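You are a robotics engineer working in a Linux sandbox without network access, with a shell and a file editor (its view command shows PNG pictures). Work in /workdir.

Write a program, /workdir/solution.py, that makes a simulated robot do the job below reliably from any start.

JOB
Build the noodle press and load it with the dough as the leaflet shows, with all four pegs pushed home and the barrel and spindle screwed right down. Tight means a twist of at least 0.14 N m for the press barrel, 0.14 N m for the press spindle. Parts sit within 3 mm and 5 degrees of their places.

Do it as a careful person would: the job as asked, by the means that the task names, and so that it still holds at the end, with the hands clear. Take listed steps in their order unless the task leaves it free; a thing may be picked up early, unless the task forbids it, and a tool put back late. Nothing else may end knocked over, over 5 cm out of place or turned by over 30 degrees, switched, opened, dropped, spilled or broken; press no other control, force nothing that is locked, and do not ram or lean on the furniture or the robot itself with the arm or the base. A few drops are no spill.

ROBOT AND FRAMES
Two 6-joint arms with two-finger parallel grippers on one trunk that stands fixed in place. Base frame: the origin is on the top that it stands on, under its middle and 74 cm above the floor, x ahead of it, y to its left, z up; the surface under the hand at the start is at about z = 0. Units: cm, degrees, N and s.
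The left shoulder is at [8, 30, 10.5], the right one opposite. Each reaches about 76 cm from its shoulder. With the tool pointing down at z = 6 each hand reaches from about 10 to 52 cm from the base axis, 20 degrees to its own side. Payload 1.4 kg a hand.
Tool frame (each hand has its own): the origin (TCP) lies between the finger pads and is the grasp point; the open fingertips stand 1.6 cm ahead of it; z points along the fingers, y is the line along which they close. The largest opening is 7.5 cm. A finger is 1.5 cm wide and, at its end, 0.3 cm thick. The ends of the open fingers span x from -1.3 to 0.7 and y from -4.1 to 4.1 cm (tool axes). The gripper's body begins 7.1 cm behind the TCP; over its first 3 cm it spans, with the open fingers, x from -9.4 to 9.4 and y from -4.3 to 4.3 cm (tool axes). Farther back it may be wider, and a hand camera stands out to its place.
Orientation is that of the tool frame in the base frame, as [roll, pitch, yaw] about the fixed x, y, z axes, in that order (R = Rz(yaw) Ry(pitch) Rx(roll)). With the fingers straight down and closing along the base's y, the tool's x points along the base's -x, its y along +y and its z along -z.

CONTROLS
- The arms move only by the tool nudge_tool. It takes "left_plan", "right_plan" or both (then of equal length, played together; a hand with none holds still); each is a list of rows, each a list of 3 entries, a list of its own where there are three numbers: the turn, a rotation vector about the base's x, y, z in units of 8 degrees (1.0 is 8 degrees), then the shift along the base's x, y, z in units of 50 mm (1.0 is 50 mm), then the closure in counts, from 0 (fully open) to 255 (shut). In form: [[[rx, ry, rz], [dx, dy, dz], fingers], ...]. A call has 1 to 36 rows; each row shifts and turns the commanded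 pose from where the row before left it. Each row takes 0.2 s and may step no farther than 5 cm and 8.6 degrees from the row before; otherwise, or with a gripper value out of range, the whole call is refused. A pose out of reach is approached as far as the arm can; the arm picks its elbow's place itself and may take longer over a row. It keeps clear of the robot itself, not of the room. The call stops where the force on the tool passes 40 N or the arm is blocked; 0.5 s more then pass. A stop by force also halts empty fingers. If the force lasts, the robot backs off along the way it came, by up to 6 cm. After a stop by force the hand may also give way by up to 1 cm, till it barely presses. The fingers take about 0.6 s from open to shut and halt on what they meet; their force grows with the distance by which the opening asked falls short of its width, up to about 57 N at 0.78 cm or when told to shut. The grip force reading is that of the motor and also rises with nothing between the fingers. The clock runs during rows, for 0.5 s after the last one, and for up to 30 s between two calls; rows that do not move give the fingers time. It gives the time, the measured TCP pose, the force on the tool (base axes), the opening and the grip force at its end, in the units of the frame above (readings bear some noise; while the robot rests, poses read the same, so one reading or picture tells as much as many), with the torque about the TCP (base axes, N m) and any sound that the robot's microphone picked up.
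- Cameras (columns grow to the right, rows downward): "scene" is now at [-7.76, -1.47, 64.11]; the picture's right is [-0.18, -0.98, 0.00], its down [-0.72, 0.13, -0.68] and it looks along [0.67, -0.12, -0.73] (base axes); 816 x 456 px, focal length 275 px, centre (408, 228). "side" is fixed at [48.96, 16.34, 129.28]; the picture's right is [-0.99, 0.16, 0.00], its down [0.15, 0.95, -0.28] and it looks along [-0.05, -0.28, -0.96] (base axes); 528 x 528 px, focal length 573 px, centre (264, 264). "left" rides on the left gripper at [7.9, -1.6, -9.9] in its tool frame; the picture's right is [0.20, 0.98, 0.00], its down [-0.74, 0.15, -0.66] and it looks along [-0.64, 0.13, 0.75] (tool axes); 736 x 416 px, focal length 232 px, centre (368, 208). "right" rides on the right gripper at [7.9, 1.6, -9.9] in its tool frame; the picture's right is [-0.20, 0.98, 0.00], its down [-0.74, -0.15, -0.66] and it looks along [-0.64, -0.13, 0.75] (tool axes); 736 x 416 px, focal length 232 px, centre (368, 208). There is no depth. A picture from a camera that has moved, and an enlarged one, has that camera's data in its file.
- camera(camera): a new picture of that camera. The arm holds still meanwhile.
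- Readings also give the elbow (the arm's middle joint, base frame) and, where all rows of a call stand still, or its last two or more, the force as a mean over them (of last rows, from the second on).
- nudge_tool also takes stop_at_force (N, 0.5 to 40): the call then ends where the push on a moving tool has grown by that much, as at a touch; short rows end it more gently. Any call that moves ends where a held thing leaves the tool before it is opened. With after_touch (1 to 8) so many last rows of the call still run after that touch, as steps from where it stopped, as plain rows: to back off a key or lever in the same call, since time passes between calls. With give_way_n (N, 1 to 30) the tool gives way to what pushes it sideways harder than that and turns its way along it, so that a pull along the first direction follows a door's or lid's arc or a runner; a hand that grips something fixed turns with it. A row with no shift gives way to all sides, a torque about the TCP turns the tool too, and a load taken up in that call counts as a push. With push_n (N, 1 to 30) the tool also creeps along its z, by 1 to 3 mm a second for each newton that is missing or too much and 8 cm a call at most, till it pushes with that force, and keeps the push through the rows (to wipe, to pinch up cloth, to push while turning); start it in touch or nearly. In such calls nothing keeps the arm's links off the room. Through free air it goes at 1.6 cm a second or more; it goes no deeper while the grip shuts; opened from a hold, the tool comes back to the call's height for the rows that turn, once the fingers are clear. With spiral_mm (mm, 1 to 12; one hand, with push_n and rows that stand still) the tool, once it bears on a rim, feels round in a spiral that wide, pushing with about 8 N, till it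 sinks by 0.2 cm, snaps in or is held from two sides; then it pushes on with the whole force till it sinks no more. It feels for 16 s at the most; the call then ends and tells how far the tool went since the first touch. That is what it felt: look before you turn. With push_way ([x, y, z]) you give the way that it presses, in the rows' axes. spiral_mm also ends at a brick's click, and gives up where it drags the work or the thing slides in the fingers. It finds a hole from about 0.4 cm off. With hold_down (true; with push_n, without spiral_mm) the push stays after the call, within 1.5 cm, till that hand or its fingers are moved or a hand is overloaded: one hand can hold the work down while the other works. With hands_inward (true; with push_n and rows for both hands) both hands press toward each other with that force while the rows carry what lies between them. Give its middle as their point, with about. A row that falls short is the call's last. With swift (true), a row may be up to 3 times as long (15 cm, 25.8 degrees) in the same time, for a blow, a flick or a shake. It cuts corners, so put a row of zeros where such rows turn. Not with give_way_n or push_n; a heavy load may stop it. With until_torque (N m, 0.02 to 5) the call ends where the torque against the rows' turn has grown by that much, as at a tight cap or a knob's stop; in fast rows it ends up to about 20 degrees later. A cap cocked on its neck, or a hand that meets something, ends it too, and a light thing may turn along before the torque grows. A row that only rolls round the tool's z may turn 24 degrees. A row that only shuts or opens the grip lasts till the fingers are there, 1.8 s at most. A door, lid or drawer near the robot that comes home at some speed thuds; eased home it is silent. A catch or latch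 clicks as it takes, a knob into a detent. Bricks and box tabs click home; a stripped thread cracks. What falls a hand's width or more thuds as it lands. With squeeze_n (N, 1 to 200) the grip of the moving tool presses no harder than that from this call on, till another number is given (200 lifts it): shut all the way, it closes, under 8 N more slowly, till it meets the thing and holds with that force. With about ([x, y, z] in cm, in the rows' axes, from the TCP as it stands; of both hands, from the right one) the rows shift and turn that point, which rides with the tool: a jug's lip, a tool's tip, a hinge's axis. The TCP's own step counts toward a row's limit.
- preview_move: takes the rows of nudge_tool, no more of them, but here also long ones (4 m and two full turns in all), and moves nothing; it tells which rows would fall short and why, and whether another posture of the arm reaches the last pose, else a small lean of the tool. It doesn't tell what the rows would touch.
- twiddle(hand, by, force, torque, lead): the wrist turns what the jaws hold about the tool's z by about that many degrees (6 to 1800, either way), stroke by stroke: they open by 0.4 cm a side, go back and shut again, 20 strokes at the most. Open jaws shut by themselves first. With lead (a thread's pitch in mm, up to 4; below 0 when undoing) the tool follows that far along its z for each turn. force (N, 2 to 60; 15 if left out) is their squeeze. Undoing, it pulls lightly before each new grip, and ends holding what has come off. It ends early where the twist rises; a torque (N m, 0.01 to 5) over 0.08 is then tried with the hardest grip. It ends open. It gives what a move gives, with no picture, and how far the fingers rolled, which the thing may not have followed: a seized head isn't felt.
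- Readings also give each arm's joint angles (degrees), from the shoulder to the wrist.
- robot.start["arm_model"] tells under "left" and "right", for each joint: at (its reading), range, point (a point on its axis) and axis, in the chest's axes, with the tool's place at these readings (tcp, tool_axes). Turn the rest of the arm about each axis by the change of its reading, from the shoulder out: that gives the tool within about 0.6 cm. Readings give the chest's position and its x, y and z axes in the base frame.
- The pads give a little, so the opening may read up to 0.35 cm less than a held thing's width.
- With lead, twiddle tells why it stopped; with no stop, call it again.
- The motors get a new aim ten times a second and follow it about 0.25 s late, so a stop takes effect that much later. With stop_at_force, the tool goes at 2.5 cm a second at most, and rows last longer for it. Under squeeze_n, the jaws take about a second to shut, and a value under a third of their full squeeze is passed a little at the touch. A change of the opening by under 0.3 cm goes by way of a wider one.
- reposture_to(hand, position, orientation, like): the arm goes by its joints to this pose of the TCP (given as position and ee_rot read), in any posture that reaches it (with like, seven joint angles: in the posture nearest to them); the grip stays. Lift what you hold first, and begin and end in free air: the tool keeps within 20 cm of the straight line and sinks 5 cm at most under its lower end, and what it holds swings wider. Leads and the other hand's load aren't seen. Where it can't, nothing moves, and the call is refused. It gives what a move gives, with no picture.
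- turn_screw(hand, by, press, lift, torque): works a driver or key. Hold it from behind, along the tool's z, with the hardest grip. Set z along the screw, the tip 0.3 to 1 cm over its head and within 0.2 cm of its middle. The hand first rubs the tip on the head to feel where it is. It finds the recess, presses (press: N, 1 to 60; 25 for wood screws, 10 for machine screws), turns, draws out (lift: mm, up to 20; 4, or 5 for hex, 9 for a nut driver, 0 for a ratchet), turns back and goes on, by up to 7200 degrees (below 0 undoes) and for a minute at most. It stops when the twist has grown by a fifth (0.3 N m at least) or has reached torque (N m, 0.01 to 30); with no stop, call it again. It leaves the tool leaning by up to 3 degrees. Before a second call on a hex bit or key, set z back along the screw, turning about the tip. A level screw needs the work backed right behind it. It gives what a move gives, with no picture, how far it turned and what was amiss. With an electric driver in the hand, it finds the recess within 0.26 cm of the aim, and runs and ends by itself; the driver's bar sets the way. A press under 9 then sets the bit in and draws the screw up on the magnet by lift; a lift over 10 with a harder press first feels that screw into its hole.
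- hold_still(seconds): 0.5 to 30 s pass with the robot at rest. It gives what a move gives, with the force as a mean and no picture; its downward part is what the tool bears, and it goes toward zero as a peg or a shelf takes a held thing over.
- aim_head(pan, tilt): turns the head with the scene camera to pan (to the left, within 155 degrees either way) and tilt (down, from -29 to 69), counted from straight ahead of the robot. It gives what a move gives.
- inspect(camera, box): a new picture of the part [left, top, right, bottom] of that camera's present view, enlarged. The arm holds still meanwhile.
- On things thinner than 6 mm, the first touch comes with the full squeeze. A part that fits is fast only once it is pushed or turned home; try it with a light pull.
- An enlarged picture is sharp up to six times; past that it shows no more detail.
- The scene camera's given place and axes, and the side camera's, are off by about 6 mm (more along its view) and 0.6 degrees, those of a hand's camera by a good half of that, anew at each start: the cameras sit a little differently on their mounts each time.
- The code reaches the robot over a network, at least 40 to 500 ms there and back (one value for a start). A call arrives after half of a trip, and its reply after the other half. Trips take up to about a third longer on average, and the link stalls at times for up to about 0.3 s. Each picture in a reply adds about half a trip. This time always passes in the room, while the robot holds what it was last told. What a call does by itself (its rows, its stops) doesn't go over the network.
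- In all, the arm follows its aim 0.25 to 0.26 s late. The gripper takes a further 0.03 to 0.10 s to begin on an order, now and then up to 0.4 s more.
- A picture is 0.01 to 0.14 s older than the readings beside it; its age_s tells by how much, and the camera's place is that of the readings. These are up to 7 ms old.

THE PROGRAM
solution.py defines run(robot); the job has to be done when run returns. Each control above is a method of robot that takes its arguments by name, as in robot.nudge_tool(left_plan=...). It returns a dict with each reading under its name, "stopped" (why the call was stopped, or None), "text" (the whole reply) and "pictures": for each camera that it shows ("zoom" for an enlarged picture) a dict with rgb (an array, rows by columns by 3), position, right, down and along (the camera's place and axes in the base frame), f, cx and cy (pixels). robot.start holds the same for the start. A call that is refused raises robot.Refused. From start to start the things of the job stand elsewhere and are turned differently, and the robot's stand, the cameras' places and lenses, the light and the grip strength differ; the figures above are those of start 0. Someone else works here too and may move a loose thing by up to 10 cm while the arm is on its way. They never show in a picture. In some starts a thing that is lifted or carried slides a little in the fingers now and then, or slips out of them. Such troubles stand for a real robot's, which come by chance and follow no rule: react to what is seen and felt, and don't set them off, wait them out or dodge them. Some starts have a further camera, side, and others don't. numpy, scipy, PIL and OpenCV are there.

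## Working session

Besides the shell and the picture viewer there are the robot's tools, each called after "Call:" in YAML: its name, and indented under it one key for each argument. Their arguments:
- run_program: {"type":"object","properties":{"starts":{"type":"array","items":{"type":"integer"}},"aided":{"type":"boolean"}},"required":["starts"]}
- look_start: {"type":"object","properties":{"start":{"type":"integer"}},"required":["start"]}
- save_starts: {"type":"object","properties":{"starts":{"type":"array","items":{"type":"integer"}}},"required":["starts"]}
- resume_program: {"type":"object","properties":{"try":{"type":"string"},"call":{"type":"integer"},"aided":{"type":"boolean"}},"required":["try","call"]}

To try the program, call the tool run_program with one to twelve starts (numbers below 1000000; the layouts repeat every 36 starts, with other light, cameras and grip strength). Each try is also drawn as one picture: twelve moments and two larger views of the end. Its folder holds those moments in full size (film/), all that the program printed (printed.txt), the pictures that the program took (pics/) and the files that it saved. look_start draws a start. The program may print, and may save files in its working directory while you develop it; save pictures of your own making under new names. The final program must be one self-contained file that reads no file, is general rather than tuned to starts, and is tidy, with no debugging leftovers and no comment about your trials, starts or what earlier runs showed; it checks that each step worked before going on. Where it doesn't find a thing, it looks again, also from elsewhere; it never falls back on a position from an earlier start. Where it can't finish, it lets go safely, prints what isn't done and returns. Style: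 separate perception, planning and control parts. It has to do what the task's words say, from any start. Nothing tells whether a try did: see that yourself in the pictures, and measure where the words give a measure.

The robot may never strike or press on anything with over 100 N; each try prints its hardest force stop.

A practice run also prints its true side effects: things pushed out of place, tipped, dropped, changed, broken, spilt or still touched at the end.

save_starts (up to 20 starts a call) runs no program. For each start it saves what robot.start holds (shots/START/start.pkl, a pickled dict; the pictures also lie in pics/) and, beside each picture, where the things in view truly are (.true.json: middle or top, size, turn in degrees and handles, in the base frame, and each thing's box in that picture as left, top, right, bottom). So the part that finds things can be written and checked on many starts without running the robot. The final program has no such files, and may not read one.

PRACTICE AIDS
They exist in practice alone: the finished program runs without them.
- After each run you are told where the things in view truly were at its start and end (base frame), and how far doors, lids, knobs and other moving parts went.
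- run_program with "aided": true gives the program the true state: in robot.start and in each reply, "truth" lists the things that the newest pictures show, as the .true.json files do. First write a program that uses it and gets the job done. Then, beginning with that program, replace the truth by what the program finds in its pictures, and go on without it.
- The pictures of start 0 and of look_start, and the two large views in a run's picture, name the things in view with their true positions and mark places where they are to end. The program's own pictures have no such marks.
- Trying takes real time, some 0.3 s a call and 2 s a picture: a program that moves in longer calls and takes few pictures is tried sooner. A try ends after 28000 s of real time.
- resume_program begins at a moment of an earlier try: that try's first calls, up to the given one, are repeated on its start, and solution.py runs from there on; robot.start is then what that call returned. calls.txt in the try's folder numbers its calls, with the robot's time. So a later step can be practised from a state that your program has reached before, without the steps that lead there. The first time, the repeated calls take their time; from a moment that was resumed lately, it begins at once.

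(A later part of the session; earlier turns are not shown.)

```bash
cd /workdir; cat src/80_job.py src/70_skills.py
```

```text
# ======================================================================
# Control: building the press
# ======================================================================

class Fitting:
    """A held part on its way into a seat; distances count from the seat, along the entry."""

    def __init__(self, arm, press, seat, hold):
        self.arm, self.press, self.seat, self.part = arm, press, seat, arm.held
        self.place = shift(-seat.drop * seat.entry) @ inverse(press.T) @ hold.part
        self.back = inverse(hold.tool) @ hold.back
        self.standoff = seat.travel + STANDOFF

    @property
    def entry(self):
        return self.press.T[:3, :3] @ self.seat.entry

    def part_at(self, distance):
        return self.press.T @ shift(distance * self.seat.entry) @ self.place

    def tool_at(self, distance):
        return self.part_at(distance) @ inverse(self.part.T)

    def distance(self):
        return ((self.arm.tool @ self.part.T)[:3, 3] - self.part_at(0)[:3, 3]) @ self.entry

    def focus(self):
        """Points round the spot where part and press meet."""
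        corners = self.part.shape.vertices()
        depth = corners @ self.place[:3, :3].T @ self.seat.entry
        nose = corners[depth < depth.min() + 2.9]
        return np.concatenate([apply(self.part_at(distance), nose) for distance in (self.standoff, self.standoff - 3)])


class Screwing:
    """A threaded part on the press and the hand that turns it; headings count in the base's frame."""

    def __init__(self, world, seat, turning):
        self.world, self.seat, self.arm, self.grip = world, seat, turning.arm, turning.grip
        self.first, self.last = turning.heading, turning.heading - turning.span
        self.middle = turning.heading - turning.span / 2
        self.opening = opening_for(self.grip.width, 0.6)

    @property
    def place(self):
        return self.world.seated[self.seat]

    def height(self):
        return self.place[2, 3] - self.seat.pose[2, 3]

    def tool_at(self, heading):
        return self.world.one(BASE).T @ shift(self.place[:3, 3]) @ rot_z(heading) @ self.grip.pose

    def heading(self):
        fingers = (inverse(self.world.one(BASE).T) @ self.arm.tool)[:3, 2]
        return self.middle + wrap(azimuth(fingers) - self.middle)

    def arc_to(self, heading):
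        return self.tool_at(np.linspace(self.heading(), heading, 12)[1:])

    def start(self):
        """The heading at which the next stroke begins, and how wide the part is between the fingers there."""
        if self.seat.kind is not SPINDLE:
            return self.first, self.grip.width
        bar = yaw_of(self.place)
        knob = self.first - max(0.0, (self.first - bar + 12) % 180 - 24)
        ends = self.first - max(0.0, (self.first - bar + 96) % 180 - 6)
        return max((knob, 3.0), (ends, self.grip.width))

    def note_turn(self, degrees):
        sunk = min(PITCH * degrees / 360, max(self.height(), 0))
        self.world.set_seat(self.seat, shift(-sunk * UP) @ self.place @ rot_z(-degrees))


class Builder(Hands):
    """The skills that put the parts together."""
    SNUG, TIGHT = 0.18, 0.2      # N m: where a stroke stops, and what counts as tight for all the reading's error
    PEG_HOME = 3.25              # a peg's head and its post together are no wider than this

    @property
    def press(self):
        return self.world.one(BASE)

    def carry_base(self, move):
        """Carries the base level and just over the table, since its ring gives little to hold."""
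        arm, base, way = move.arm, move.part, move.put
        start = base.T
        self.pick(arm, base, move.take)
        tools = way @ inverse(start) @ move.take.part @ inverse(base.T)
        arm.trace(shift(HOVER * UP) @ tools, 0.25)
        arm.slide(shift(0.6 * UP) @ tools[-1], 0.15)
        arm.slide(shift(-0.1 * UP) @ tools[-1], 0.1, False)
        self.release(arm, shift(BACK_OFF * UP) @ tools[-1], FINGER_GAP)
        base.T = way[-1]
        self.world.things.append(base)
        if not self.eyes.look(arm, base):
            raise Mishap('the base is not where it was set down', base)

    def place_base(self):
        """Brings the base to the site, where both arms reach round it."""
        for _ in range(12):
            way = self.planner.way_for_base()
            move, turn = distance_between(way[0], way[-1])
            arrived = move < 1.5 and turn < 6
            obstacles = self.planner.in_the_way(way[:1] if arrived else way)
            if obstacles:
                self.make(self.planner.move_off_site(obstacles[0]))
            elif arrived:
                self.planner.site, self.planner.reserved = self.press.T, self.press.T[None]
                return
            else:
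                self.carry_base(self.planner.move_along(way))
        raise Mishap('the base does not get to its site')

    def take_for(self, seat):
        """Takes a part so that it can go into this seat; gives the arm that holds it."""
        for _ in range(4):
            move = self.planner.move_to_seat(seat)
            self.make(move)
            if move.arm.held:
                return move.arm
        raise Mishap('the %s was not got into the hand' % seat.name)

    def line_up(self, fitting):
        """Looks and corrects till the part waits right before its seat; fails if it has slid in the fingers."""
        arm, seat, grip = fitting.arm, fitting.seat, fitting.arm.grip
        for _ in range(4):
            if not (self.eyes.look_from_head(arm, fitting.focus()) if arm.grip.blind
                    else self.eyes.look(arm, self.press, fitting.focus())):
                raise Mishap('the %s and its place are not both in sight' % seat.name)
            if arm.grip is not grip:
                return False
            if arm.off(fitting.tool_at(fitting.distance())) < 0.35:
                break
            arm.settle(fitting.tool_at(fitting.standoff), 0.25)
        arm.settle(fitting.tool_at(seat.travel + 0.45), 0.11, 4)
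        return True

    def wiggle(self, fitting, distance):
        """Circles a little with the part while it is pushed toward a distance."""
        across = unit(np.cross(fitting.entry, fitting.press.T[:3, 1]))
        angles = np.arange(0, 721, 30)
        offsets = apply(turned_about((0, 0, 0), fitting.entry, angles), [across])[:, 0]
        radii = 0.6 * np.sin(angles / 4 * RAD)
        fitting.arm.trace(shift(offsets * radii[:, None]) @ fitting.tool_at(distance), 0.12, False)

    def push_in(self, fitting):
        """Brings the part from the standoff to where it is let go; tells whether it got there."""
        arm, seat = fitting.arm, fitting.seat
        stops = [d for d in np.arange(seat.travel - 1, seat.drop + 0.6, -3.0)] + [seat.drop - 0.3 * (seat.kind not in (PEG, DOUGH))]
        for stop in stops:
            arm.slide(fitting.tool_at(stop), 0.12 if stop in (stops[0], stops[-1]) else 0.25, False)
            if fitting.distance() > max(stop, seat.drop) + 0.35:
                self.wiggle(fitting, max(stop - 0.3, fitting.distance() - 1.0))
                arm.slide(fitting.tool_at(stop), 0.12, False)
                if fitting.distance() > max(stop, seat.drop) + 0.35:
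                    return False
        return True

    def insert(self, arm, seat):
        """Brings the held part into its seat, and keeps hold of it."""
        grip = fitting = None
        for _ in range(4):
            if arm.grip is not grip:
                grip = arm.grip
                hold, = self.planner.at_seat(arm, seat, [grip])
                if np.isinf(hold.cost):
                    raise Mishap('the %s cannot be fitted as it is held' % seat.name)
                fitting = Fitting(arm, self.press, seat, hold)
                self.travel(arm, arm.model.solve(fitting.tool_at(fitting.standoff)))
            if self.line_up(fitting):
                if self.push_in(fitting):
                    return fitting
                arm.slide(fitting.tool_at(fitting.standoff), 0.25)
        raise Mishap('the %s does not go in' % seat.name)

    def let_go(self, fitting):
        arm, seat = fitting.arm, fitting.seat
        tool = fitting.tool_at(max(fitting.distance(), seat.drop))
        arm.slide(tool, 0.15, False)
        self.release(arm, tool @ fitting.back, 0.5)

    def start_thread(self, fitting):
        """Gives a threaded part its first turn, as far as the arm can go in this grip."""
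        arm, tool = fitting.arm, fitting.tool_at(fitting.distance() - 0.2)
        tools = turned_about(fitting.part_at(0)[:3, 3], UP, -np.arange(0, 61, 5.0)) @ tool
        room = Room(arm.model, self.planner.bodies(arm), [(fitting.part.shape, fitting.part_at(fitting.seat.drop))])
        count = np.isfinite(np.cumsum(room.cost(tools[1:], opening_for(arm.grip.width, 0.5)))).sum()
        if count > 2:
            arm.trace(tools[:count - 1], 0.5, False)
            fitting.place = fitting.place @ rot_z(-5.0 * (count - 2))

    def push_home(self, seat):
        """Pinches a peg's head and its post together, so that no force is left over to shift the press."""
        arm, hold = self.planner.pinch_for(seat)
        tool, back = (inverse(self.press.T) @ T for T in (hold.tool, hold.back))
        self.travel(arm, arm.model.solve(hold.back), OPEN)
        focus = apply(hold.part @ shift(np.outer((-2.5, 0), (1, 0, 0))), PEG.skin).reshape(-1, 3)
        if not self.eyes.look(arm, self.press, focus):
            raise Mishap('the %s is not in sight' % seat.name)
        tool, back = self.press.T @ tool, self.press.T @ back
        inward = -self.press.T[:3, :3] @ seat.entry
        arm.settle(moved(tool, 0.5 * step_between(tool, back)), 0.2, 2)
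        arm.settle(tool, 0.15, 2)
        arm.slide(shift(0.6 * inward) @ tool, 0.15, False)
        arm.shut(25)
        arm.shut(45)
        width = arm.opening
        arm.open(OPEN)
        arm.slide(tool, 0.3)
        arm.slide(back)
        if not self.PEG_HOME - 0.6 < width < self.PEG_HOME:
            raise Mishap('the %s is not home' % seat.name)
        self.world.set_seat(seat, seat.pose)

    def follow_thread(self, arm, seat):
        """Looks how far a threaded part has turned and sunk."""
        quality, T = self.eyes.look_at_seat(arm, seat, spread((1, 1, 0.01), (0.15, 0.15, 0.2)),
                                            spread((2, 2, 0.01), (0.3, 0.3, 0.5)))
        if quality < Eyes.SEEN:
            raise Mishap('the %s is not seen on its thread' % seat.name)
        self.world.set_seat(seat, level(T))

    def stroke(self, screwing, squeeze):
        """Turns the part till the hand's range ends or the part resists; gives the twist that it then bears."""
        arm, start = screwing.arm, screwing.heading()
        arm.shut(squeeze)
        try:
            arm.trace(screwing.arc_to(screwing.last), 0.8 if screwing.height() > 0.2 else 0.5, False,
                      until_torque=self.SNUG)
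        except Mishap as stop:
            if 'torque' not in str(stop):
                raise
            arm.trace(screwing.arc_to(screwing.heading() - 5), 0.2, False)
        twist, turn = arm.torque[2], start - screwing.heading()
        arm.open(screwing.opening)
        screwing.note_turn(turn)
        return twist - arm.torque[2]

    def screw_down(self, seat):
        """Turns a part stroke by stroke till it is right down and tight."""
        screwing = Screwing(self.world, seat, self.planner.turning_for(seat))
        arm, firmness, tight = screwing.arm, 1.0, 0
        self.travel(arm, arm.model.solve(screwing.tool_at(screwing.middle) @ shift(0, 0, -BACK_OFF)), screwing.opening)
        self.follow_thread(arm, seat)
        arm.slide(screwing.tool_at(screwing.middle))
        try:
            for count in range(45):
                arm.trace(screwing.arc_to(screwing.start()[0]), 0.9)
                if seat.kind is SPINDLE or count % 3 == 0 or tight:
                    self.follow_thread(arm, seat)
                heading, width = screwing.start()
                if abs(heading - screwing.heading()) > 4:
                    arm.trace(screwing.arc_to(heading), 0.9)
                if arm.off(screwing.tool_at(heading)) > 0.3:
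                    arm.settle(screwing.tool_at(heading), 0.25, 2)
                twist = self.stroke(screwing, firmness * 80 / width)
                tight = tight + 1 if twist > self.TIGHT else 0
                if tight == 2:
                    break
                if not tight and twist > 0.1 and screwing.height() < 0.15:
                    firmness = min(1.25 * firmness, 2.0)
        finally:
            arm.open(screwing.opening)
            arm.trace(screwing.arc_to(screwing.middle), 0.9)
            arm.slide(arm.tool @ shift(0, 0, -BACK_OFF))
        self.follow_thread(arm, seat)
        if tight < 2 or screwing.height() > 0.25:
            raise Mishap('the %s is not right down and tight' % seat.name)

    def fit_part(self, seat):
        arm = self.take_for(seat)
        fitting = self.insert(arm, seat)
        if seat.kind in TURNING_GRIPS:
            self.start_thread(fitting)
        self.let_go(fitting)
        place = shift(seat.drop * seat.entry * (seat.kind is not DOUGH)) @ fitting.place
        self.world.set_seat(seat, place)
        self.eyes.look_at_seat(arm, seat, spread(2, 0.2), spread(5, 0.6))


class Job(Builder):
    """The leaflet's steps in their order."""
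    TRIES = 7

    def insist(self, step, *details):
        """Does a step; after a mishap it takes stock and tries again."""
        self.planner.shunned, trouble = [], None
        for _ in range(self.TRIES):
            try:
                if trouble:
                    self.take_stock(getattr(trouble, 'suspect', None))
                return step(*details)
            except (Mishap, Stuck) as error:
                trouble = error
                self.note(error)
        raise Stuck(str(trouble))

    def note(self, error):
        pass

    def get_ready(self):
        self.fold_arms()
        self.robot.aim_head(pan=0, tilt=55)
        spots, blind = self.eyes.map_table(self.eyes.survey())
        for arm in self.arms:
            self.calibrate(arm)
        self.search(spots, blind)
        self.planner.choose_site()


# ======================================================================
# Control: taking, carrying and setting down
# ======================================================================

class Hands:
    """The skills that move parts about the table."""

    def __init__(self, robot):
        self.robot, self.world = robot, World()
        self.arms = [Arm(robot, 'left'), Arm(robot, 'right')]
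        self.eyes = Eyes(robot, self.world, self.arms)
        self.planner = Planner(self.world, self.arms)

    def fold_arms(self):
        """Draws both arms in and up, out of the scene camera's way, before anything is known of the table."""
        for arm in self.arms:
            heading = arm.q[0]
            arm.set_opening(OPEN)
            for posture in ([heading, -18, 85, 80, 90, 0], np.r_[heading, FOLDED], Planner.PARK):
                arm.follow(np.array([posture]))

    def travel(self, arm, goal, opening=None):
        """Goes to a posture by a free way; the other arm makes room first."""
        for other in self.arms:
            if other is not arm:
                self.park(other)
        self.go(arm, goal, opening)

    def room(self, arm):
        other = self.other(arm)
        return Room(arm.model, self.world.bodies() + [(arm_shape(other.model, other.q), ORIGIN)])

    def go(self, arm, goal, opening=None):
        way = self.room(arm).route(arm.aim, goal, max(arm.opening, opening or 0), arm.load_points())
        if opening:
            arm.set_opening(opening)
        arm.follow(way[1:], 0.7 if arm.held else 1.0)

    def other(self, arm):
        return self.arms[1 - self.arms.index(arm)]

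    @staticmethod
    def is_parked(arm):
        return np.abs(arm.aim - Planner.PARK).max() < 2

    def park(self, arm):
        if not self.is_parked(arm):
            self.go(arm, Planner.PARK)

    def calibrate(self, arm):
        """Lets the hand camera see the table from several postures, to learn the arm's errors."""
        tray = self.world.one(FRAME_TRAY if arm.side == 'left' else FITTINGS_TRAY)
        base = self.world.one(BASE) or tray
        good = 0
        for target, variant in ((tray, 0), (tray, 1), (base, 2), (base, 1), (tray, 2), (base, 0), (tray, 3)):
            for posture in self.planner.viewpoints(arm, target.centre, variant)[:1]:
                self.travel(arm, posture, OPEN)
                if not arm.fingers_seen:
                    arm.fingers_seen = self.eyes.calibrate_fingers(arm)
                good += self.eyes.look(arm)
            if good == 4:
                return
        if good < 2:
            raise Stuck('the %s hand camera does not show the things on the table' % arm.side)

    def search(self, spots, blind):
        """Searches with the hands' cameras while parts are missing, first where the scene camera is blind."""
        worth = np.where(blind, 1.0, 0.06)
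        options = self.world.missing() and [(arm, q, self.eyes.near_sight(arm, q, spots))
                                            for arm in self.arms for q in self.planner.lookouts(arm)]
        for _ in range(16):
            if not self.world.missing() or not options:
                return
            gains = [worth @ shown * (0.7 if self.is_parked(arm) else 1.0) for arm, _, shown in options]
            arm, q, shown = options.pop(int(np.argmax(gains)))
            worth[shown] *= 0.15
            try:
                self.travel(arm, q, OPEN)
            except Stuck:
                continue
            self.eyes.search_near(arm)

    def take_stock(self, suspect=None):
        """Gets both hands empty and out of the way, and looks where everything is."""
        for arm in self.arms:
            if not self.is_parked(arm):
                self.planner.shunned.append(arm.tool)
                arm.slide(self.room(arm).way_out(arm.tool, arm.opening, arm.load_points()))
            if arm.held:
                self.put_down(arm, self.planner.spot_for(arm))
        for arm in self.arms:
            self.park(arm)
        if suspect in self.world.things:
            self.world.things.remove(suspect)
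        self.search(*self.eyes.review_table())

    def approach(self, arm, part, hold):
        """Brings the open hand before a part and looks at it; gives the hold as it is now."""
        opening = opening_for(hold.grip.width)
        self.travel(arm, arm.model.solve(hold.back), opening)
        for _ in range(3):
            before = part.T
            if not self.eyes.look(arm, part, apply(part.T, part.shape.vertices()) if part.kind.bulk < 12 else None):
                raise Mishap('the %s is not where it was' % part.kind.name, part)
            motion = part.T @ inverse(before)
            hold = hold._replace(tool=motion @ hold.tool, back=motion @ hold.back, part=motion @ hold.part)
            move, turn = distance_between(arm.tool, hold.back)
            if move > 1.5 or turn > 12:
                raise Mishap('the %s is not as it was' % part.kind.name)
            if move < 0.6 and turn < 4:
                break
            arm.slide(hold.back)
        return hold

    def pick(self, arm, part, hold):
        kind, hold = part.kind, self.approach(arm, part, hold)
        way_in = step_between(hold.tool, hold.back)
        arm.settle(moved(hold.tool, way_in * 0.4), 0.15, 2)
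        arm.slide(moved(hold.tool, way_in * 0.03), 0.2)
        if arm.off(hold.tool) > 0.3:
            arm.slide(moved(hold.tool, way_in * 0.03), 0.2)
        if kind is BASE:      # its ring is so low that the fingertips have to rest on the board
            arm.slide(shift(-0.4 * UP) @ hold.tool, 0.1, False)
        arm.shut(kind.squeeze, hold.grip.width - kind.give if kind.give else 0.0)
        if not -0.55 - kind.give < arm.opening - hold.grip.width < 0.35:
            gripped = arm.opening
            arm.open(opening_for(max(gripped, hold.grip.width)))
            arm.slide(hold.back)
            raise Mishap('the fingers shut to %.1f cm on the %s' % (gripped, kind.name))
        planned = inverse(hold.grip.pose)
        off = step_between(planned, inverse(arm.tool) @ hold.part) * [0, 1, 0, 1, 0, 1]
        self.world.things.remove(part)
        part.T, arm.grip = moved(planned, off), hold.grip
        arm.carry(part)
        arm.slide(shift(lift_for(kind) * UP) @ hold.tool, 0.15 if kind is BASE else 0.3)

    def put_down(self, arm, T):
        """Sets the held part on the table at T."""
        part = arm.held
        for _ in range(3):
            grip = arm.grip
            hold, = self.planner.on_table(arm, part, T, [grip])
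            if np.isinf(hold.cost):
                raise Mishap('the %s cannot be set down there' % part.kind.name)
            self.travel(arm, arm.model.solve(shift(lift_for(part.kind) * UP) @ hold.tool))
            self.eyes.look(arm)
            if arm.grip is grip:
                break
        tool = hold.part @ inverse(part.T)
        arm.settle(shift(0.8 * UP) @ tool, 0.3, 2)
        arm.slide(shift(-0.12 * UP) @ tool, 0.15, False)
        self.release(arm, tool @ inverse(hold.tool) @ hold.back, FINGER_GAP)
        part.T = hold.part
        self.world.things.append(part)

    def release(self, arm, back, gap):
        """Lets the surface take the held part's weight, opens, and backs off."""
        arm.carry(None)
        arm.follow(arm.aim[None], 0.2, False)
        arm.open(opening_for(arm.grip.width, gap))
        arm.slide(back)

    def make(self, move):
        self.pick(move.arm, move.part, move.take)
        if move.put is not None:
            self.put_down(move.arm, move.put)
```

```bash
cd /workdir; cat src/25_parts.py src/28_world.py
```

```text
# ======================================================================
# Models: the parts of the press, where they go, and what else is on the table
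# ======================================================================

# With a blind grip the hand camera can't see the part go into its seat.
Grip = namedtuple('Grip', 'pose width cost blind', defaults=[False])


def hand_at(point, heading, tilt, pad=(0.1, 0.9)):
    """The tool, leaning toward heading by tilt and closing level, with this spot (x, z) of its pads at point."""
    return shift(point) @ rot_z(heading) @ rot_y(180 - tilt) @ shift(-pad[0], 0, -pad[1])


def tips_at(x, floor, heading, tilt):
    """Like hand_at, above the point (x, 0), with the fingertips reaching down to floor."""
    T = hand_at((x, 0, 0), heading, tilt)
    lowest = apply(T, [(x, 0, z) for x, z, _ in (FINGER_FRONT[0], FINGER_BACK[0])])[:, 2].min()
    return shift(0, 0, floor - lowest) @ T


class Kind:
    """A sort of thing. period is its symmetry about z in degrees, 0 if it is round.

    It is gripped with the force squeeze; a soft thing only so far that it gets narrower by give.
    The spare grips only serve to move it from an awkward place or to stand it up."""

    def __init__(self, name, shape, colour, period, grips=(), spare=(), lying=(), weight=0.0, squeeze=200.0, give=0.0):
        self.name, self.shape, self.colour, self.period = name, shape, colour, period
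        self.weight, self.squeeze, self.give = weight, squeeze, give
        self.grips, self.spare = list(grips), list(spare)
        self.turns = rot_z(np.arange(0, 360, period or 15))
        self.rests = [ORIGIN] + [self.laid(turn) for turn in lying]
        self.skin = shape.skin(max(0.9, np.ptp(shape.vertices(), axis=0).max() / 14))
        self.core = shape.core(30)
        self.bulk = length(np.ptp(shape.vertices(), axis=0))

    def laid(self, turn):
        """The thing turned so, with its lowest point on a surface and its middle over the origin."""
        middle = apply(turn, self.shape.middle())
        return shift(-middle[0], -middle[1], -apply(turn, self.shape.vertices())[:, 2].min()) @ turn


POST_X = 8.0
BASE_TOP, TENON = 2.7, 2.0
BED_Z, BEAM_Z, POST_TOP = 8.8, 21.4, 26.0
BED_TOP, BEAM_TOP = BED_Z + 1.7, BEAM_Z + 2.0
COLLAR_TOP = BED_Z + 2.57
DIE_Z = COLLAR_TOP - 0.54
DOUGH_Z = DIE_Z + 1.5
PLUNGER_Z = DOUGH_Z + 2.8
BARREL_TOP = BED_TOP + 6.2


def board(half_width, height, slot):
    shape = Shape(0.5).loft([(0, 11.5, half_width), (height, 11.5, half_width)])
    for side in (-1, 1):
        shape.loop(rectangle(0.86, slot, height, side * POST_X), 1.6)
    shape.spacing = 0.3
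    return shape


def make_base():
    shape = board(5.5, BASE_TOP, 1.56).lathe([(3.5, BASE_TOP, 0.2), (3.5, 3.2, 0.25)])
    grips = [Grip(tips_at(0, BASE_TOP + 0.05, heading, tilt), 7.0, (tilt / 25) ** 2)
             for heading in range(0, 360, 15) for tilt in (0, 10, 20, 30, 40)]
    return Kind('base', shape, 'red wood', 180, grips, weight=6.7)


def make_post():
    shape = Shape(0.4).loft([(0, 0.5, 1.2), (0.4, 0.8, 1.5), (TENON, 0.8, 1.5), (TENON, 0.8, 2.79), (8.1, 0.8, 2.79),
                             (8.1, 0.8, 1.8), (20.2, 0.8, 1.8), (20.7, 0.8, 1.5), (20.7, 0.8, 1.2), (24.8, 0.8, 1.2),
                             (25.3, 0.5, 0.9)])
    for x, z in itertools.product((-0.8, 0.8), (9.86, 22.68)):
        shape.loop([(x, -0.54, z), (x, 0.54, z), (x, 0.54, z + 1.1), (x, -0.54, z + 1.1)], 1.6)
    grips = [Grip(hand_at((0, y, z), 90, tilt, (0, 0.2)), 1.6, abs(tilt - 62) / 30)
             for y, z, tilt in ((-1.8, 7.0, 60), (-1.8, 6.3, 60), (-1.7, 6.8, 65), (-1.5, 6.6, 70))]
    grips += [Grip(hand_at((0, 0, z), 90, tilt, (0, -0.3)), 1.6, 2.5, True)
              for z, tilt in ((16, 50), (12.5, 62), (12.5, 75), (12.5, 90), (16, 90))]
    grips += [Grip(hand_at((0, 0, 12.5), 0, tilt, (0.2, 1.1)), 3.6, 3 + abs(tilt - 75) / 60, True)
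              for tilt in (55, 70, 90, 110)]
    return Kind('post', shape, 'pale wood', 180, grips, [], [rot_y(90)], weight=1.0)


def make_bowl():
    shape = Shape(0.35).lathe([(2.95, 0, 1), (4.73, 2.24, 0.15), (5.0, 4.4, 1.6)])
    wall = shift(4.8, 0, 3.6) @ rot_y(7) @ shift(0, 0, -3.6)
    grips = [Grip(wall @ tips_at(0, 2.8, heading, tilt), 0.3, abs(tilt) / 40)
             for heading in (-90, 90) for tilt in (0, 15, 30, 42)]
    return Kind('bowl', shape, 'steel', 0, grips, weight=0.8, squeeze=30)


def make_bed():
    shape = board(2.8, 1.7, 1.88).lathe([(1.95, 1.7, 0.8), (1.95, 2.57, 1.5)])
    shape.ring(1.6, 2.57, 1.5)
    grips = [Grip(tips_at(0, 1.78, heading, tilt), 3.9, abs(heading - 90) / 90)
             for heading in range(0, 180, 15) for tilt in (0, 20, 35, 41, 47)]
    return Kind('bed', shape, 'red wood', 180, grips, weight=2.2)


def make_beam():
    shape = board(2.1, 2.0, 1.27)
    shape.ring(1.4, 2.0, 1.5)
    shape.ring(0.75, 2.0, 1.5)
    grips = [Grip(tips_at(x, 0.35, 0, tilt), 4.2, abs(x) / 3, True)
             for x in (0, -2.5) for tilt in (-15, 0, 20, 35, 41, 46)]
    grips += [Grip(tips_at(0, 0.7, 0, 50), 4.2, 0.5, True)]
    return Kind('beam', shape, 'red wood', 180, grips, [], [rot_x(90)], weight=1.9)


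def make_peg():
    shape = Shape(0.2).loft([(0.03, 0.77, 0.77), (1.77, 0.77, 0.77)], shift(-1.6, 0, 0), 0.25)
    shape.loft([(-0.83, 0.46, 0.47), (1.7, 0.46, 0.47), (2.4, 0.26, 0.26)], shift(0, 0, 0.46) @ rot_y(90), 0.25)
    grips = [Grip(tips_at(-1.7, 0.3, 0, tilt), 1.55, 0) for tilt in (-15, 0, 20, 35, 43, 47)]
    grips += [Grip(tips_at(-1.6, 0.3, 180, tilt), 1.55, 0.3) for tilt in (-15, 0, 20, 35)]
    grips += [Grip(tips_at(-1.6, 1.02, heading, tilt), 1.55, 0.6) for heading in (-90, 90) for tilt in (32, 40, 47)]
    spare = [Grip(tips_at(-1.6, 0.3, heading, -28), 1.55, 0.2) for heading in (0, 180)]
    spare += [Grip(tips_at(-1.6, 1.02, heading, tilt), 1.55, 0.6) for heading in (-90, 90) for tilt in (-20, 0, 16)]
    spare += [Grip(tips_at(x, 0.2, heading, tilt), 0.93, 0.7)
              for x in (0.4, 1.3) for heading in (0, 180) for tilt in (-20, 0, 20)]
    return Kind('peg', shape, 'dark wood', 360, grips, spare, [rot_x(90), rot_x(-90), rot_x(180)], weight=0.1)


# The open hand round a peg's head and its post, above the shaft; the hand shuts to push the peg home.
PINCHES = [Grip(tips_at(-1.4, 1.25, heading, tilt), 5.7, abs(tilt - 75) / 40)
           for heading in (-90, 90) for tilt in (45, 55, 65, 75, 86)]


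def make_die():
    shape = Shape(0.2).lathe([(1.38, 0, 0.4), (1.57, 0.2, 0.4), (1.57, 0.54, 0), (1.95, 0.54, 1), (1.95, 1.35, 0.4),
                              (1.8, 1.5, 0.6)])
    grips = [Grip(tips_at(0, 0.65, 0, tilt), 3.9, abs(tilt - 15) / 40) for tilt in (0, 15, 30, 42)]
    return Kind('die', shape, 'brass', 0, grips, [], [rot_y(180)], weight=1.0, squeeze=30)


def make_barrel():
    shape = Shape(0.25).lathe([(2.4, 0, 1), (2.4, 6.2, 1)])
    shape.ring(2.15, 6.2, 1.5)
    grips = [Grip(tips_at(0, 3.4, 0, tilt), 4.8, abs(tilt - 35) / 40) for tilt in (0, 20, 35, 45, 55)]
    return Kind('barrel', shape, 'brass', 0, grips, [], [rot_y(90), rot_y(180)], weight=2.4, squeeze=30)


def make_dough():
    shape = Shape(0.2).lathe([(1.49, 0, 0.3), (1.8, 0.3, 0.6), (1.8, 2.5, 0.6), (1.49, 2.8, 0.6)])
    grips = [Grip(tips_at(0, 1.3, 0, tilt), 3.6, abs(tilt - 25) / 40) for tilt in (0, 20, 32, 45)]
    return Kind('dough', shape, 'white', 0, grips, [], [rot_y(90)], weight=0.3, squeeze=4, give=0.3)


def make_plunger():
    shape = Shape(0.2).lathe([(1.72, 0, 0.3), (1.9, 0.18, 0.6), (1.9, 1.4, 1), (1.0, 1.4, 0.4), (1.0, 4.6, 0.4),
                              (0.8, 4.8, 0.4)])
    grips = [Grip(tips_at(0, 2.6, 0, tilt), 2.0, abs(tilt - 25) / 40) for tilt in (0, 20, 32, 45, 55)]
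    return Kind('plunger', shape, 'pale wood', 0, grips, [], [rot_y(105), rot_y(180)], weight=0.2, squeeze=25)


SPINDLE_BAR = Shape(0.12).lathe([(0.4, 1.45, 0.4), (0.4, 3.0, 1)], shift(0, 0, 6.6) @ rot_y(90))
SPINDLE_BAR = SPINDLE_BAR.joined(SPINDLE_BAR, rot_z(180))


def make_spindle():
    shape = Shape(0.25).lathe([(0.65, 0, 1), (0.65, 5.5, 0), (1.5, 5.5, 1), (1.5, 7.5, 0.5), (1.3, 7.7, 0.6)])
    shape = shape.joined(SPINDLE_BAR, ORIGIN)
    grips = [Grip(tips_at(0, 5.6, heading, tilt), 3.0, abs(heading) / 40)
             for heading in (-20, 0, 20) for tilt in (0, 20, 38, 46, 54)]
    grips += [Grip(hand_at((0, 0, 6.6), 90, tilt, (-0.1, 0.6)), 6.0, 2) for tilt in (40, 48, 56, 64, 72)]
    return Kind('spindle', shape, 'brass', 180, grips, [], [rot_x(90), rot_x(81)], weight=2.0)


TRAY_FLOOR, TRAY_RIM = 0.5, 1.3


def make_tray(name):
    """A tray with its block; the leaflet stands behind the one for the fittings."""
    shape = Shape(1.0)
    for side in (-1, 1):
        shape.block((12.3 * side, -16.7, 0), (12.72 * side, 16.7, TRAY_RIM - 0.1))
        shape.block((-12.7, 16.3 * side, 0), (12.7, 16.72 * side, TRAY_RIM - 0.1))
        for x, y, z in ((12.88, 16.87, TRAY_RIM), (12.75, 16.78, 0.05)):
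            shape.line((x * side, -15, z), (x * side, 15, z), 1.5)
            shape.line((-11, y * side, z), (11, y * side, z), 1.5)
    shape.spacing = 0.6
    if name == 'frame tray':
        shape.loft([(TRAY_FLOOR, 8, 3), (2.6, 8, 3)], shift(0, 11, 0), 0.5)
    else:
        shape.loft([(TRAY_FLOOR, 2.2, 2.2), (3.1, 2.2, 2.2)], shift(7.5, 11, 0), 0.5)
    kind = Kind(name, shape, 'tray wood', 360)
    kind.core = np.array([(x, y, TRAY_FLOOR) for x in np.linspace(-11, 11, 6) for y in np.linspace(-15, 15, 7)])
    return kind


BASE, POST, BOWL, BED, BEAM, PEG = make_base(), make_post(), make_bowl(), make_bed(), make_beam(), make_peg()
DIE, BARREL, DOUGH, PLUNGER, SPINDLE = make_die(), make_barrel(), make_dough(), make_plunger(), make_spindle()
FRAME_TRAY, FITTINGS_TRAY = make_tray('frame tray'), make_tray('fittings tray')
KIT = {BASE: 1, BED: 1, BEAM: 1, POST: 2, BOWL: 1, BARREL: 1, DIE: 1, SPINDLE: 1, DOUGH: 1, PLUNGER: 1, PEG: 4}


TURNING_GRIPS = {BARREL: [Grip(tips_at(0, 3.6, 0, tilt), 4.8, tilt / 100) for tilt in (10, 20, 30, 40, 50)],
                 SPINDLE: [Grip(hand_at((0, 0, 6.6), 0, tilt, (-0.35, 0.25)), 6.0, tilt / 100)
                           for tilt in (42, 48, 55, 62)]}
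PITCH = 0.25


class Seat:
    """A part's place in the base's frame.

    The part comes from the direction entry, meets the press when it is travel cm away,
    and stays in the hand till it is drop cm away."""

    def __init__(self, name, kind, pose, entry, travel, drop):
        self.name, self.kind, self.pose = name, kind, pose
        self.entry, self.travel, self.drop = entry, travel, drop


def seat_from_above(name, kind, x, z, meets, drop=0.0):
    return Seat(name, kind, shift(x, 0, z), UP, meets - z, drop)


def peg_seat(name, side, z):
    pose = shift(side * POST_X, 0, z) @ rot_z(90 + 90 * side)
    return Seat(name, PEG, pose, np.array([side, 0.0, 0.0]), 3.2, 2.15)


LEAFLET_ORDER = [
    seat_from_above('first post', POST, -POST_X, BASE_TOP - TENON, BASE_TOP),
    seat_from_above('second post', POST, POST_X, BASE_TOP - TENON, BASE_TOP),
    seat_from_above('bowl', BOWL, 0, BASE_TOP, BASE_TOP + 0.5),
    seat_from_above('bed', BED, 0, BED_Z, POST_TOP),
    peg_seat('first lower peg', -1, BED_TOP),
    peg_seat('second lower peg', 1, BED_TOP),
    seat_from_above('die', DIE, 0, DIE_Z, COLLAR_TOP),
    seat_from_above('barrel', BARREL, 0, BED_TOP, DOUGH_Z, 0.55),
    seat_from_above('dough', DOUGH, 0, DOUGH_Z, BARREL_TOP, BARREL_TOP - DOUGH_Z - 0.95),
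    seat_from_above('plunger', PLUNGER, 0, PLUNGER_Z, BARREL_TOP),
    seat_from_above('beam', BEAM, 0, BEAM_Z, POST_TOP),
    peg_seat('first upper peg', -1, BEAM_TOP),
    peg_seat('second upper peg', 1, BEAM_TOP),
    seat_from_above('spindle', SPINDLE, 0, PLUNGER_Z + 5.2, BEAM_TOP, 0.9)]


class Estimate:
    """A pose with the covariance of its error; without one it counts as known."""

    def __init__(self, T, cov=None):
        self.T = T.copy()
        self.cov = cov


class Thing(Estimate):
    """A thing on the table. The base's shape grows as parts are added to it."""

    def __init__(self, kind, T):
        super().__init__(T)
        self.kind, self.shape = kind, kind.shape

    @property
    def centre(self):
        return apply(self.T, self.kind.shape.middle())

    def bottom(self):
        return apply(self.T, self.shape.vertices())[:, 2].min()

    def upright(self):
        return tilt_of(self.T) < 20


def make_feet():
    shape = Shape()
    for y in (-30, 30):
        shape.block((2.3, y - 10.1, 0), (9.7, y + 10.1, 0.3))
        shape.lathe([(3.9, 0, 0), (3.9, 5, 0), (5.2, 7, 0), (5.2, 14, 0)], shift(6, y, 0))
    return shape


ARM_FEET = make_feet()
WALL = Shape().block((70, -150, -5), (90, 150, 100))
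CAMERA_POLE = Shape().lathe([(6.2, 0, 0), (6.2, 10, 0), (4.0, 14, 0)])
CAMERA_POLE.lathe([(3.3, 0, 0), (3.3, 65, 0)], shift(0.5, 0, 10) @ rot_y(-11))
FIXTURES = ARM_FEET.joined(WALL, ORIGIN).joined(CAMERA_POLE, ORIGIN)
# The room that the leaning leaflet takes, in the frame of the fittings tray.
LEAFLET = Shape().solid([(x, y, z) for x in (-24, 24) for y, z in ((18.3, 0), (31, 30), (45, 0), (45, 30))])


class World:
    """What is known to be on the table; a part in a hand isn't among it."""

    def __init__(self):
        self.things = []
        self.seated = {}      # for each seat that is taken, its part's pose in the base's frame

    def all(self, *kinds):
        return [thing for thing in self.things if thing.kind in kinds]

    def one(self, kind):
        return next(iter(self.all(kind)), None)

    def is_press(self, thing):
        return thing.kind is BASE and bool(self.seated)

    def set_seat(self, seat, T):
        """Makes a part one with the base, at this pose in its frame; None takes it off again."""
        self.seated[seat] = T
        self.seated = {seat: T for seat, T in self.seated.items() if T is not None}
        self.one(BASE).shape = self.press_shape()

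    def press_shape(self, without=()):
        shape = BASE.shape
        for seat, T in self.seated.items():
            if seat not in without:
                shape = shape.joined(seat.kind.shape, T)
        return shape

    def new_thing(self, kind, T):
        thing = Thing(kind, T)
        if kind is BASE:
            thing.shape = self.press_shape()
        return thing

    def missing(self):
        """How many parts of each kind are neither on the table nor in the press."""
        known = [thing.kind for thing in self.things] + [seat.kind for seat in self.seated]
        return {kind: count - known.count(kind) for kind, count in KIT.items() if count > known.count(kind)}

    def trays(self):
        return self.all(FRAME_TRAY, FITTINGS_TRAY)

    def floor_at(self, points):
        """The height of the surface under points."""
        floor = np.zeros(np.shape(points)[:-1])
        for tray in self.trays():
            local = np.abs(apply(inverse(tray.T), points))
            floor = np.where((local[..., 0] < 12.8) & (local[..., 1] < 16.8), TRAY_FLOOR, floor)
        return floor

    def bodies(self, without=()):
        """Shape and pose of all that stands in an arm's way, without some things or the parts in some seats."""
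        bodies = [(self.press_shape(without) if thing.kind is BASE else thing.shape, thing.T)
                  for thing in self.things if thing not in without]
        return bodies + [(LEAFLET, tray.T) for tray in self.all(FITTINGS_TRAY)] + [(FIXTURES, ORIGIN)]
```

```bash
cd /workdir; cat src/40_eyes.py
```

```text
# ======================================================================
# Perception: looking with the robot's cameras
# ======================================================================

def camera_pose(picture):
    T = shift(picture['position'])
    T[:3, :3] = Rotation.from_matrix(np.c_[picture['right'], picture['down'], picture['along']]).as_matrix()
    return T


def stitch(wide, tiles, zoom):
    """One large picture from a wide one and enlarged parts of it."""
    size = tuple(np.round(np.array(wide['rgb'].shape[1::-1]) * zoom).astype(int))
    rgb = cv2.resize(wide['rgb'], size, interpolation=cv2.INTER_CUBIC)
    cx, cy, f = wide['cx'] * zoom, wide['cy'] * zoom, wide['f'] * zoom
    for tile in tiles:
        k = tile['f'] / f
        M = np.array([[k, 0, tile['cx'] - 0.5 - k * (cx - 0.5)], [0, k, tile['cy'] - 0.5 - k * (cy - 0.5)]])
        cv2.warpAffine(tile['rgb'], M, size, rgb, cv2.INTER_LINEAR | cv2.WARP_INVERSE_MAP, cv2.BORDER_TRANSPARENT)
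    return {'rgb': rgb, 'f': f, 'cx': cx, 'cy': cy}


class Eyes:
    """Keeps the world and the arms' models up to date with what the cameras show."""
    SEEN, HELD = 0.45, 0.3      # how well a view has to bear out a thing on the table, and one in the hand
    NEAR = 30.0      # a hand's camera finds things up to so far away

    def __init__(self, robot, world, arms):
        self.robot, self.world, self.arms = robot, world, arms
        self.scene = None      # the scene camera; the head stays where it is, so its pose is learnt once
        self.lenses = {}       # each camera's latest view

    def picture(self, camera):
        return self.robot.camera(camera=camera)['pictures'][camera]

    def enlarged(self, camera, view, low, high):
        """An enlarged picture that takes in these corners (pixels) of a camera's view."""
        size = view.size * np.clip(np.max((high - low) / view.size), 0.17, 1.0)
        corner = np.clip((low + high - size) / 2, 0, view.size - size)
        box = [int(round(value)) for value in np.r_[corner, corner + size]]
        return self.robot.inspect(camera=camera, box=box)['pictures']['zoom']

    def arm_covers(self, without=None):
        covers = [(arm_shape(arm.model, arm.q), ORIGIN, 0.4) for arm in self.arms if arm is not without]
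        return covers + [(ARM_FEET, ORIGIN, 0.3)]

    def survey(self, area=TABLE):
        """A sharp view of an area of the table by the scene camera."""
        wide = self.picture('scene')
        self.scene = self.scene or Estimate(camera_pose(wide))
        view = self.lenses['scene'] = View(wide, self.scene)
        pixels = view.project(np.r_[grid(*area, 2.0), [(52, np.clip(y, *area[:, 1]), 26) for y in (0, 60)]])
        low, high = np.clip([pixels.min(0), pixels.max(0)], 0, view.size)
        zoom = 8 / 3
        tile = view.size / zoom
        xs, ys = (np.linspace(a, max(a, b - t), int(np.ceil((b - a) / t))) for a, b, t in zip(low, high, tile))
        tiles = [self.enlarged('scene', view, np.array(corner), corner + tile) for corner in itertools.product(xs, ys)]
        return View(stitch(wide, tiles, zoom), self.scene, self.arm_covers())

    def sights(self, view, estimates):
        """A sight for each thing whose middle is in view; estimates maps things to their poses."""
        pairs = [(thing.shape, estimate) for thing, estimate in estimates.items()]
        sights = {}
        for thing, estimate in estimates.items():
            points = apply(estimate.T, thing.shape.vertices())
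            if np.any(view.inside(view.project(points), -150) & (view.local(points)[:, 2] > 3)):
                sights[thing] = Sight(view, thing.shape, estimate, [pair for pair in pairs if pair[1] is not estimate])
        return sights

    def map_table(self, view):
        """Finds trays and parts, and settles the scene camera's pose by all of them together."""
        finder = Finder(view, self.world)
        finder.find_trays()
        finder.find(KIT)
        for thing in self.world.things:
            thing.cov = resting_spread(self.world, thing, 2, 8)
        self.scene.cov = spread(0.3, 0.3)
        fit(list(self.sights(view, {thing: thing for thing in self.world.things}).values()))
        for estimate in self.world.things + [self.scene]:
            estimate.cov = None
        return self.blind_spots(finder)

    def review_table(self):
        """Looks the table over anew; gives the spots on it that the scene camera doesn't show."""
        finder = Finder(self.survey(), self.world)
        finder.review()
        finder.find(self.world.missing())
        return self.blind_spots(finder)

    def blind_spots(self, finder):
        spots = grid(*TABLE, 2.5) + UP
        spots = spots[Obstacles(self.world.bodies()).gap(spots[:, None]) > 0.5]
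        return spots, ~finder.shows(spots)

    def search_near(self, arm):
        """Looks for the missing parts with a hand's camera."""
        views = self.hand_views(arm)
        self.place_camera(arm, views)
        eye = views[0].eye[:2]
        area = np.clip([eye - self.NEAR, eye + self.NEAR], *TABLE)
        Finder(views[0], self.world).find(self.world.missing(), area)

    def near_sight(self, arm, q, spots):
        """Which spots a hand's camera would show from close by, with the arm in a posture."""
        camera = Estimate(arm.model.tool(q) @ arm.model.mount)
        covers = [(shape, T, 0.0) for shape, T in self.world.bodies()] + [(hand_shape(OPEN), arm.model.tool(q), 0.5)]
        view = self.lenses[arm.side].seen_from(camera, covers)
        view.riders = []
        shown = (view.inside(view.project(spots), 30) & (view.local(spots)[:, 2] > 3)
                 & (np.linalg.norm(spots[:, :2] - view.eye[:2], axis=1) < self.NEAR - 3))
        shown[shown] = ~view.covered(spots[shown])
        return shown

    def calibrate_fingers(self, arm):
        """Learns how the hand camera sits from its picture of the open fingers."""
        mount = Estimate(arm.model.mount, spread(0.3, 0.3))
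        sight = Sight(View(self.picture(arm.side), mount), finger_outline(), Estimate(ORIGIN))
        align([sight], mount)
        quality, = fit([sight], (0.3, 0.15, 0.1), {mount: arm.model.mount})
        if quality > self.SEEN:
            arm.model.mount = mount.T
        return quality > self.SEEN

    def hand_views(self, arm, focus=None):
        """The hand camera's view, and an enlarged one of the points of focus."""
        camera, back = arm.model.camera(arm.q), inverse(arm.model.mount)
        riders = [(hand_shape(arm.opening), back, 0.12)]
        views = [View(self.picture(arm.side), camera, self.arm_covers(arm), riders)]
        self.lenses[arm.side] = views[0]
        if focus is not None:
            pixels = views[0].project(focus)
            picture = self.enlarged(arm.side, views[0], pixels.min(0) - 25, pixels.max(0) + 25)
            views.append(View(picture, camera, views[0].covers, riders))
        return views

    def measure_held(self, arm, views):
        """Corrects where the held part sits in the hand; gives how well the views show it."""
        held, to_tool = arm.held, inverse(arm.tool)
        covers = [(thing.shape, to_tool @ thing.T, 0.1) for thing in self.world.things]
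        sights = [Sight(view.seen_from(Estimate(arm.model.mount), covers), held.shape, held) for view in views]
        doubts = spread((1, 3, 1), (0.25, 0.06, 0.25)), spread((3, 12, 5), (0.7, 0.15, 0.7))
        if held.kind.give:      # its squashed outline says little about its distance
            axis = np.r_[0, 0, 0, held.T[:3, 2]]
            doubts = [spread(0.5, 0.02) + np.outer(axis, axis) * slide ** 2 for slide in (0.15, 0.5)]
        quality = locate(sights, held, *doubts, (0.35, 0.18, 0.09), 0.62)
        move, turn = distance_between(inverse(arm.grip.pose), held.T)
        if quality > self.HELD and (move > 0.8 or turn > 7):
            arm.grip = arm.grip._replace(pose=inverse(held.T))
        for view in views:
            view.riders.append((held.shape, inverse(arm.model.mount) @ held.T, 0.1))
        return quality

    def place_camera(self, arm, views, loose=()):
        """Fits the hand camera to the known things, and teaches the arm's model; loose things don't count."""
        camera = views[0].camera
        start, doubt = camera.T, camera.cov
        for press in filter(self.world.is_press, self.world.things):
            press.T = level(shift(-press.T[2, 3] * UP) @ press.T)
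        best = None
        for wide in (False, True):
            estimates = {thing: Estimate(thing.T, resting_spread(self.world, thing, 0.2, 0.7))
                         for thing in self.world.things}
            for thing in loose:
                if thing and (wide or not self.world.is_press(thing)):
                    estimates[thing].cov = resting_spread(self.world, thing, 1.0, 8)
            by_view = [self.sights(view, estimates) for view in views]
            camera.T, camera.cov = start, 4 * doubt
            if wide:
                align(list(by_view[0].values()), camera)
            camera.cov = doubt
            sights = [sight for sights in by_view for sight in sights.values()]
            fit(sights, (0.5, 0.25, 0.1), {camera: start})
            weight = sum(sight.weights.sum() for sight in sights)
            quality = sum(sight.weights @ sight.support for sight in sights) / (weight + 10)
            if best is None or quality > best[0]:
                best = quality, camera.T, camera.cov, estimates, by_view
            if quality > 0.62:
                break
        quality, camera.T, camera.cov, estimates, by_view = best
        if quality > 0.35:
            arm.model.learn(arm.q, camera)
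        else:
            camera.T = start
        camera.cov = None
        return quality, estimates

    def measure(self, thing, views, doubt, wide_doubt):
        """Corrects a thing's pose if the views show it; gives how well they do."""
        estimate = Estimate(thing.T)
        others = [(other.shape, other) for other in self.world.things if other is not thing]
        sights = [Sight(view, thing.shape, estimate, others) for view in views]
        quality = locate(sights, estimate, doubt, wide_doubt, (0.4, 0.2, 0.09), 0.66)
        if thing.kind is SPINDLE:
            quality = find_bar(sights, estimate)
        if quality > self.SEEN:
            thing.T = estimate.T
        return quality

    def look(self, arm, thing=None, focus=None):
        """Looks with a hand's camera; tells whether it shows the held part, and the thing if one is given."""
        views = self.views = self.hand_views(arm, focus)
        if arm.held and self.measure_held(arm, views) < self.HELD:
            return False
        quality, estimates = self.place_camera(arm, views, [thing])
        if not thing:
            return bool(arm.held) or quality > self.SEEN
        before, thing.T = thing.T, estimates[thing].T
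        turn = min(15, 80 / thing.kind.bulk)
        near = (0.2, 0.8) if self.world.is_press(thing) else (0.4, 3)
        if self.measure(thing, views, resting_spread(self.world, thing, *near),
                        resting_spread(self.world, thing, 0.8, turn)) > self.SEEN:
            return True
        thing.T = before
        return False

    def look_from_head(self, arm, focus):
        """Measures the held part against the press with the scene camera; tells whether it shows both."""
        if self.measure_held(arm, self.hand_views(arm)) < self.HELD:
            return False
        press, wide = self.world.one(BASE), self.lenses['scene']
        pixels = wide.project(focus)
        picture = self.enlarged('scene', wide, pixels.min(0) - 15, pixels.max(0) + 15)
        head, hand = Estimate(self.scene.T, spread(0.2, 0.3)), arm.model.camera(arm.q)
        view = View(picture, head, self.arm_covers())
        self.views = [view]
        load = Shape().joined(arm.held.shape, inverse(arm.model.mount) @ arm.held.T)
        sights = [Sight(view, press.shape, press, [(load, hand)]), Sight(view, load, hand, [(press.shape, press)])]
        expected = {head: head.T, hand: hand.T}
        align(sights[:1], head, 400)
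        align(sights[1:], hand, 400)
        seen = min(fit(sights, (0.4, 0.2, 0.1), expected)) > self.SEEN
        if seen:
            arm.model.learn(arm.q, hand)
        return seen

    def look_at_seat(self, arm, seat, doubt, wide_doubt):
        """Measures a part on the press; gives how well the pictures show it, and its pose in the base's frame."""
        press, place = self.world.one(BASE), self.world.seated[seat]
        part = Thing(seat.kind, press.T @ place)
        views = self.views = self.hand_views(arm, apply(part.T, part.shape.vertices()) if seat.kind.bulk < 12 else None)
        self.place_camera(arm, views, [press])
        self.measure(press, views, spread((0.15, 0.15, 0.8), (0.2, 0.2, 0.06)), spread((0.2, 0.2, 2), (0.5, 0.5, 0.1)))
        part.T = press.T @ place
        self.world.set_seat(seat, None)
        quality = self.measure(part, views, doubt, wide_doubt)
        self.world.set_seat(seat, place)
        return quality, inverse(press.T) @ part.T
```

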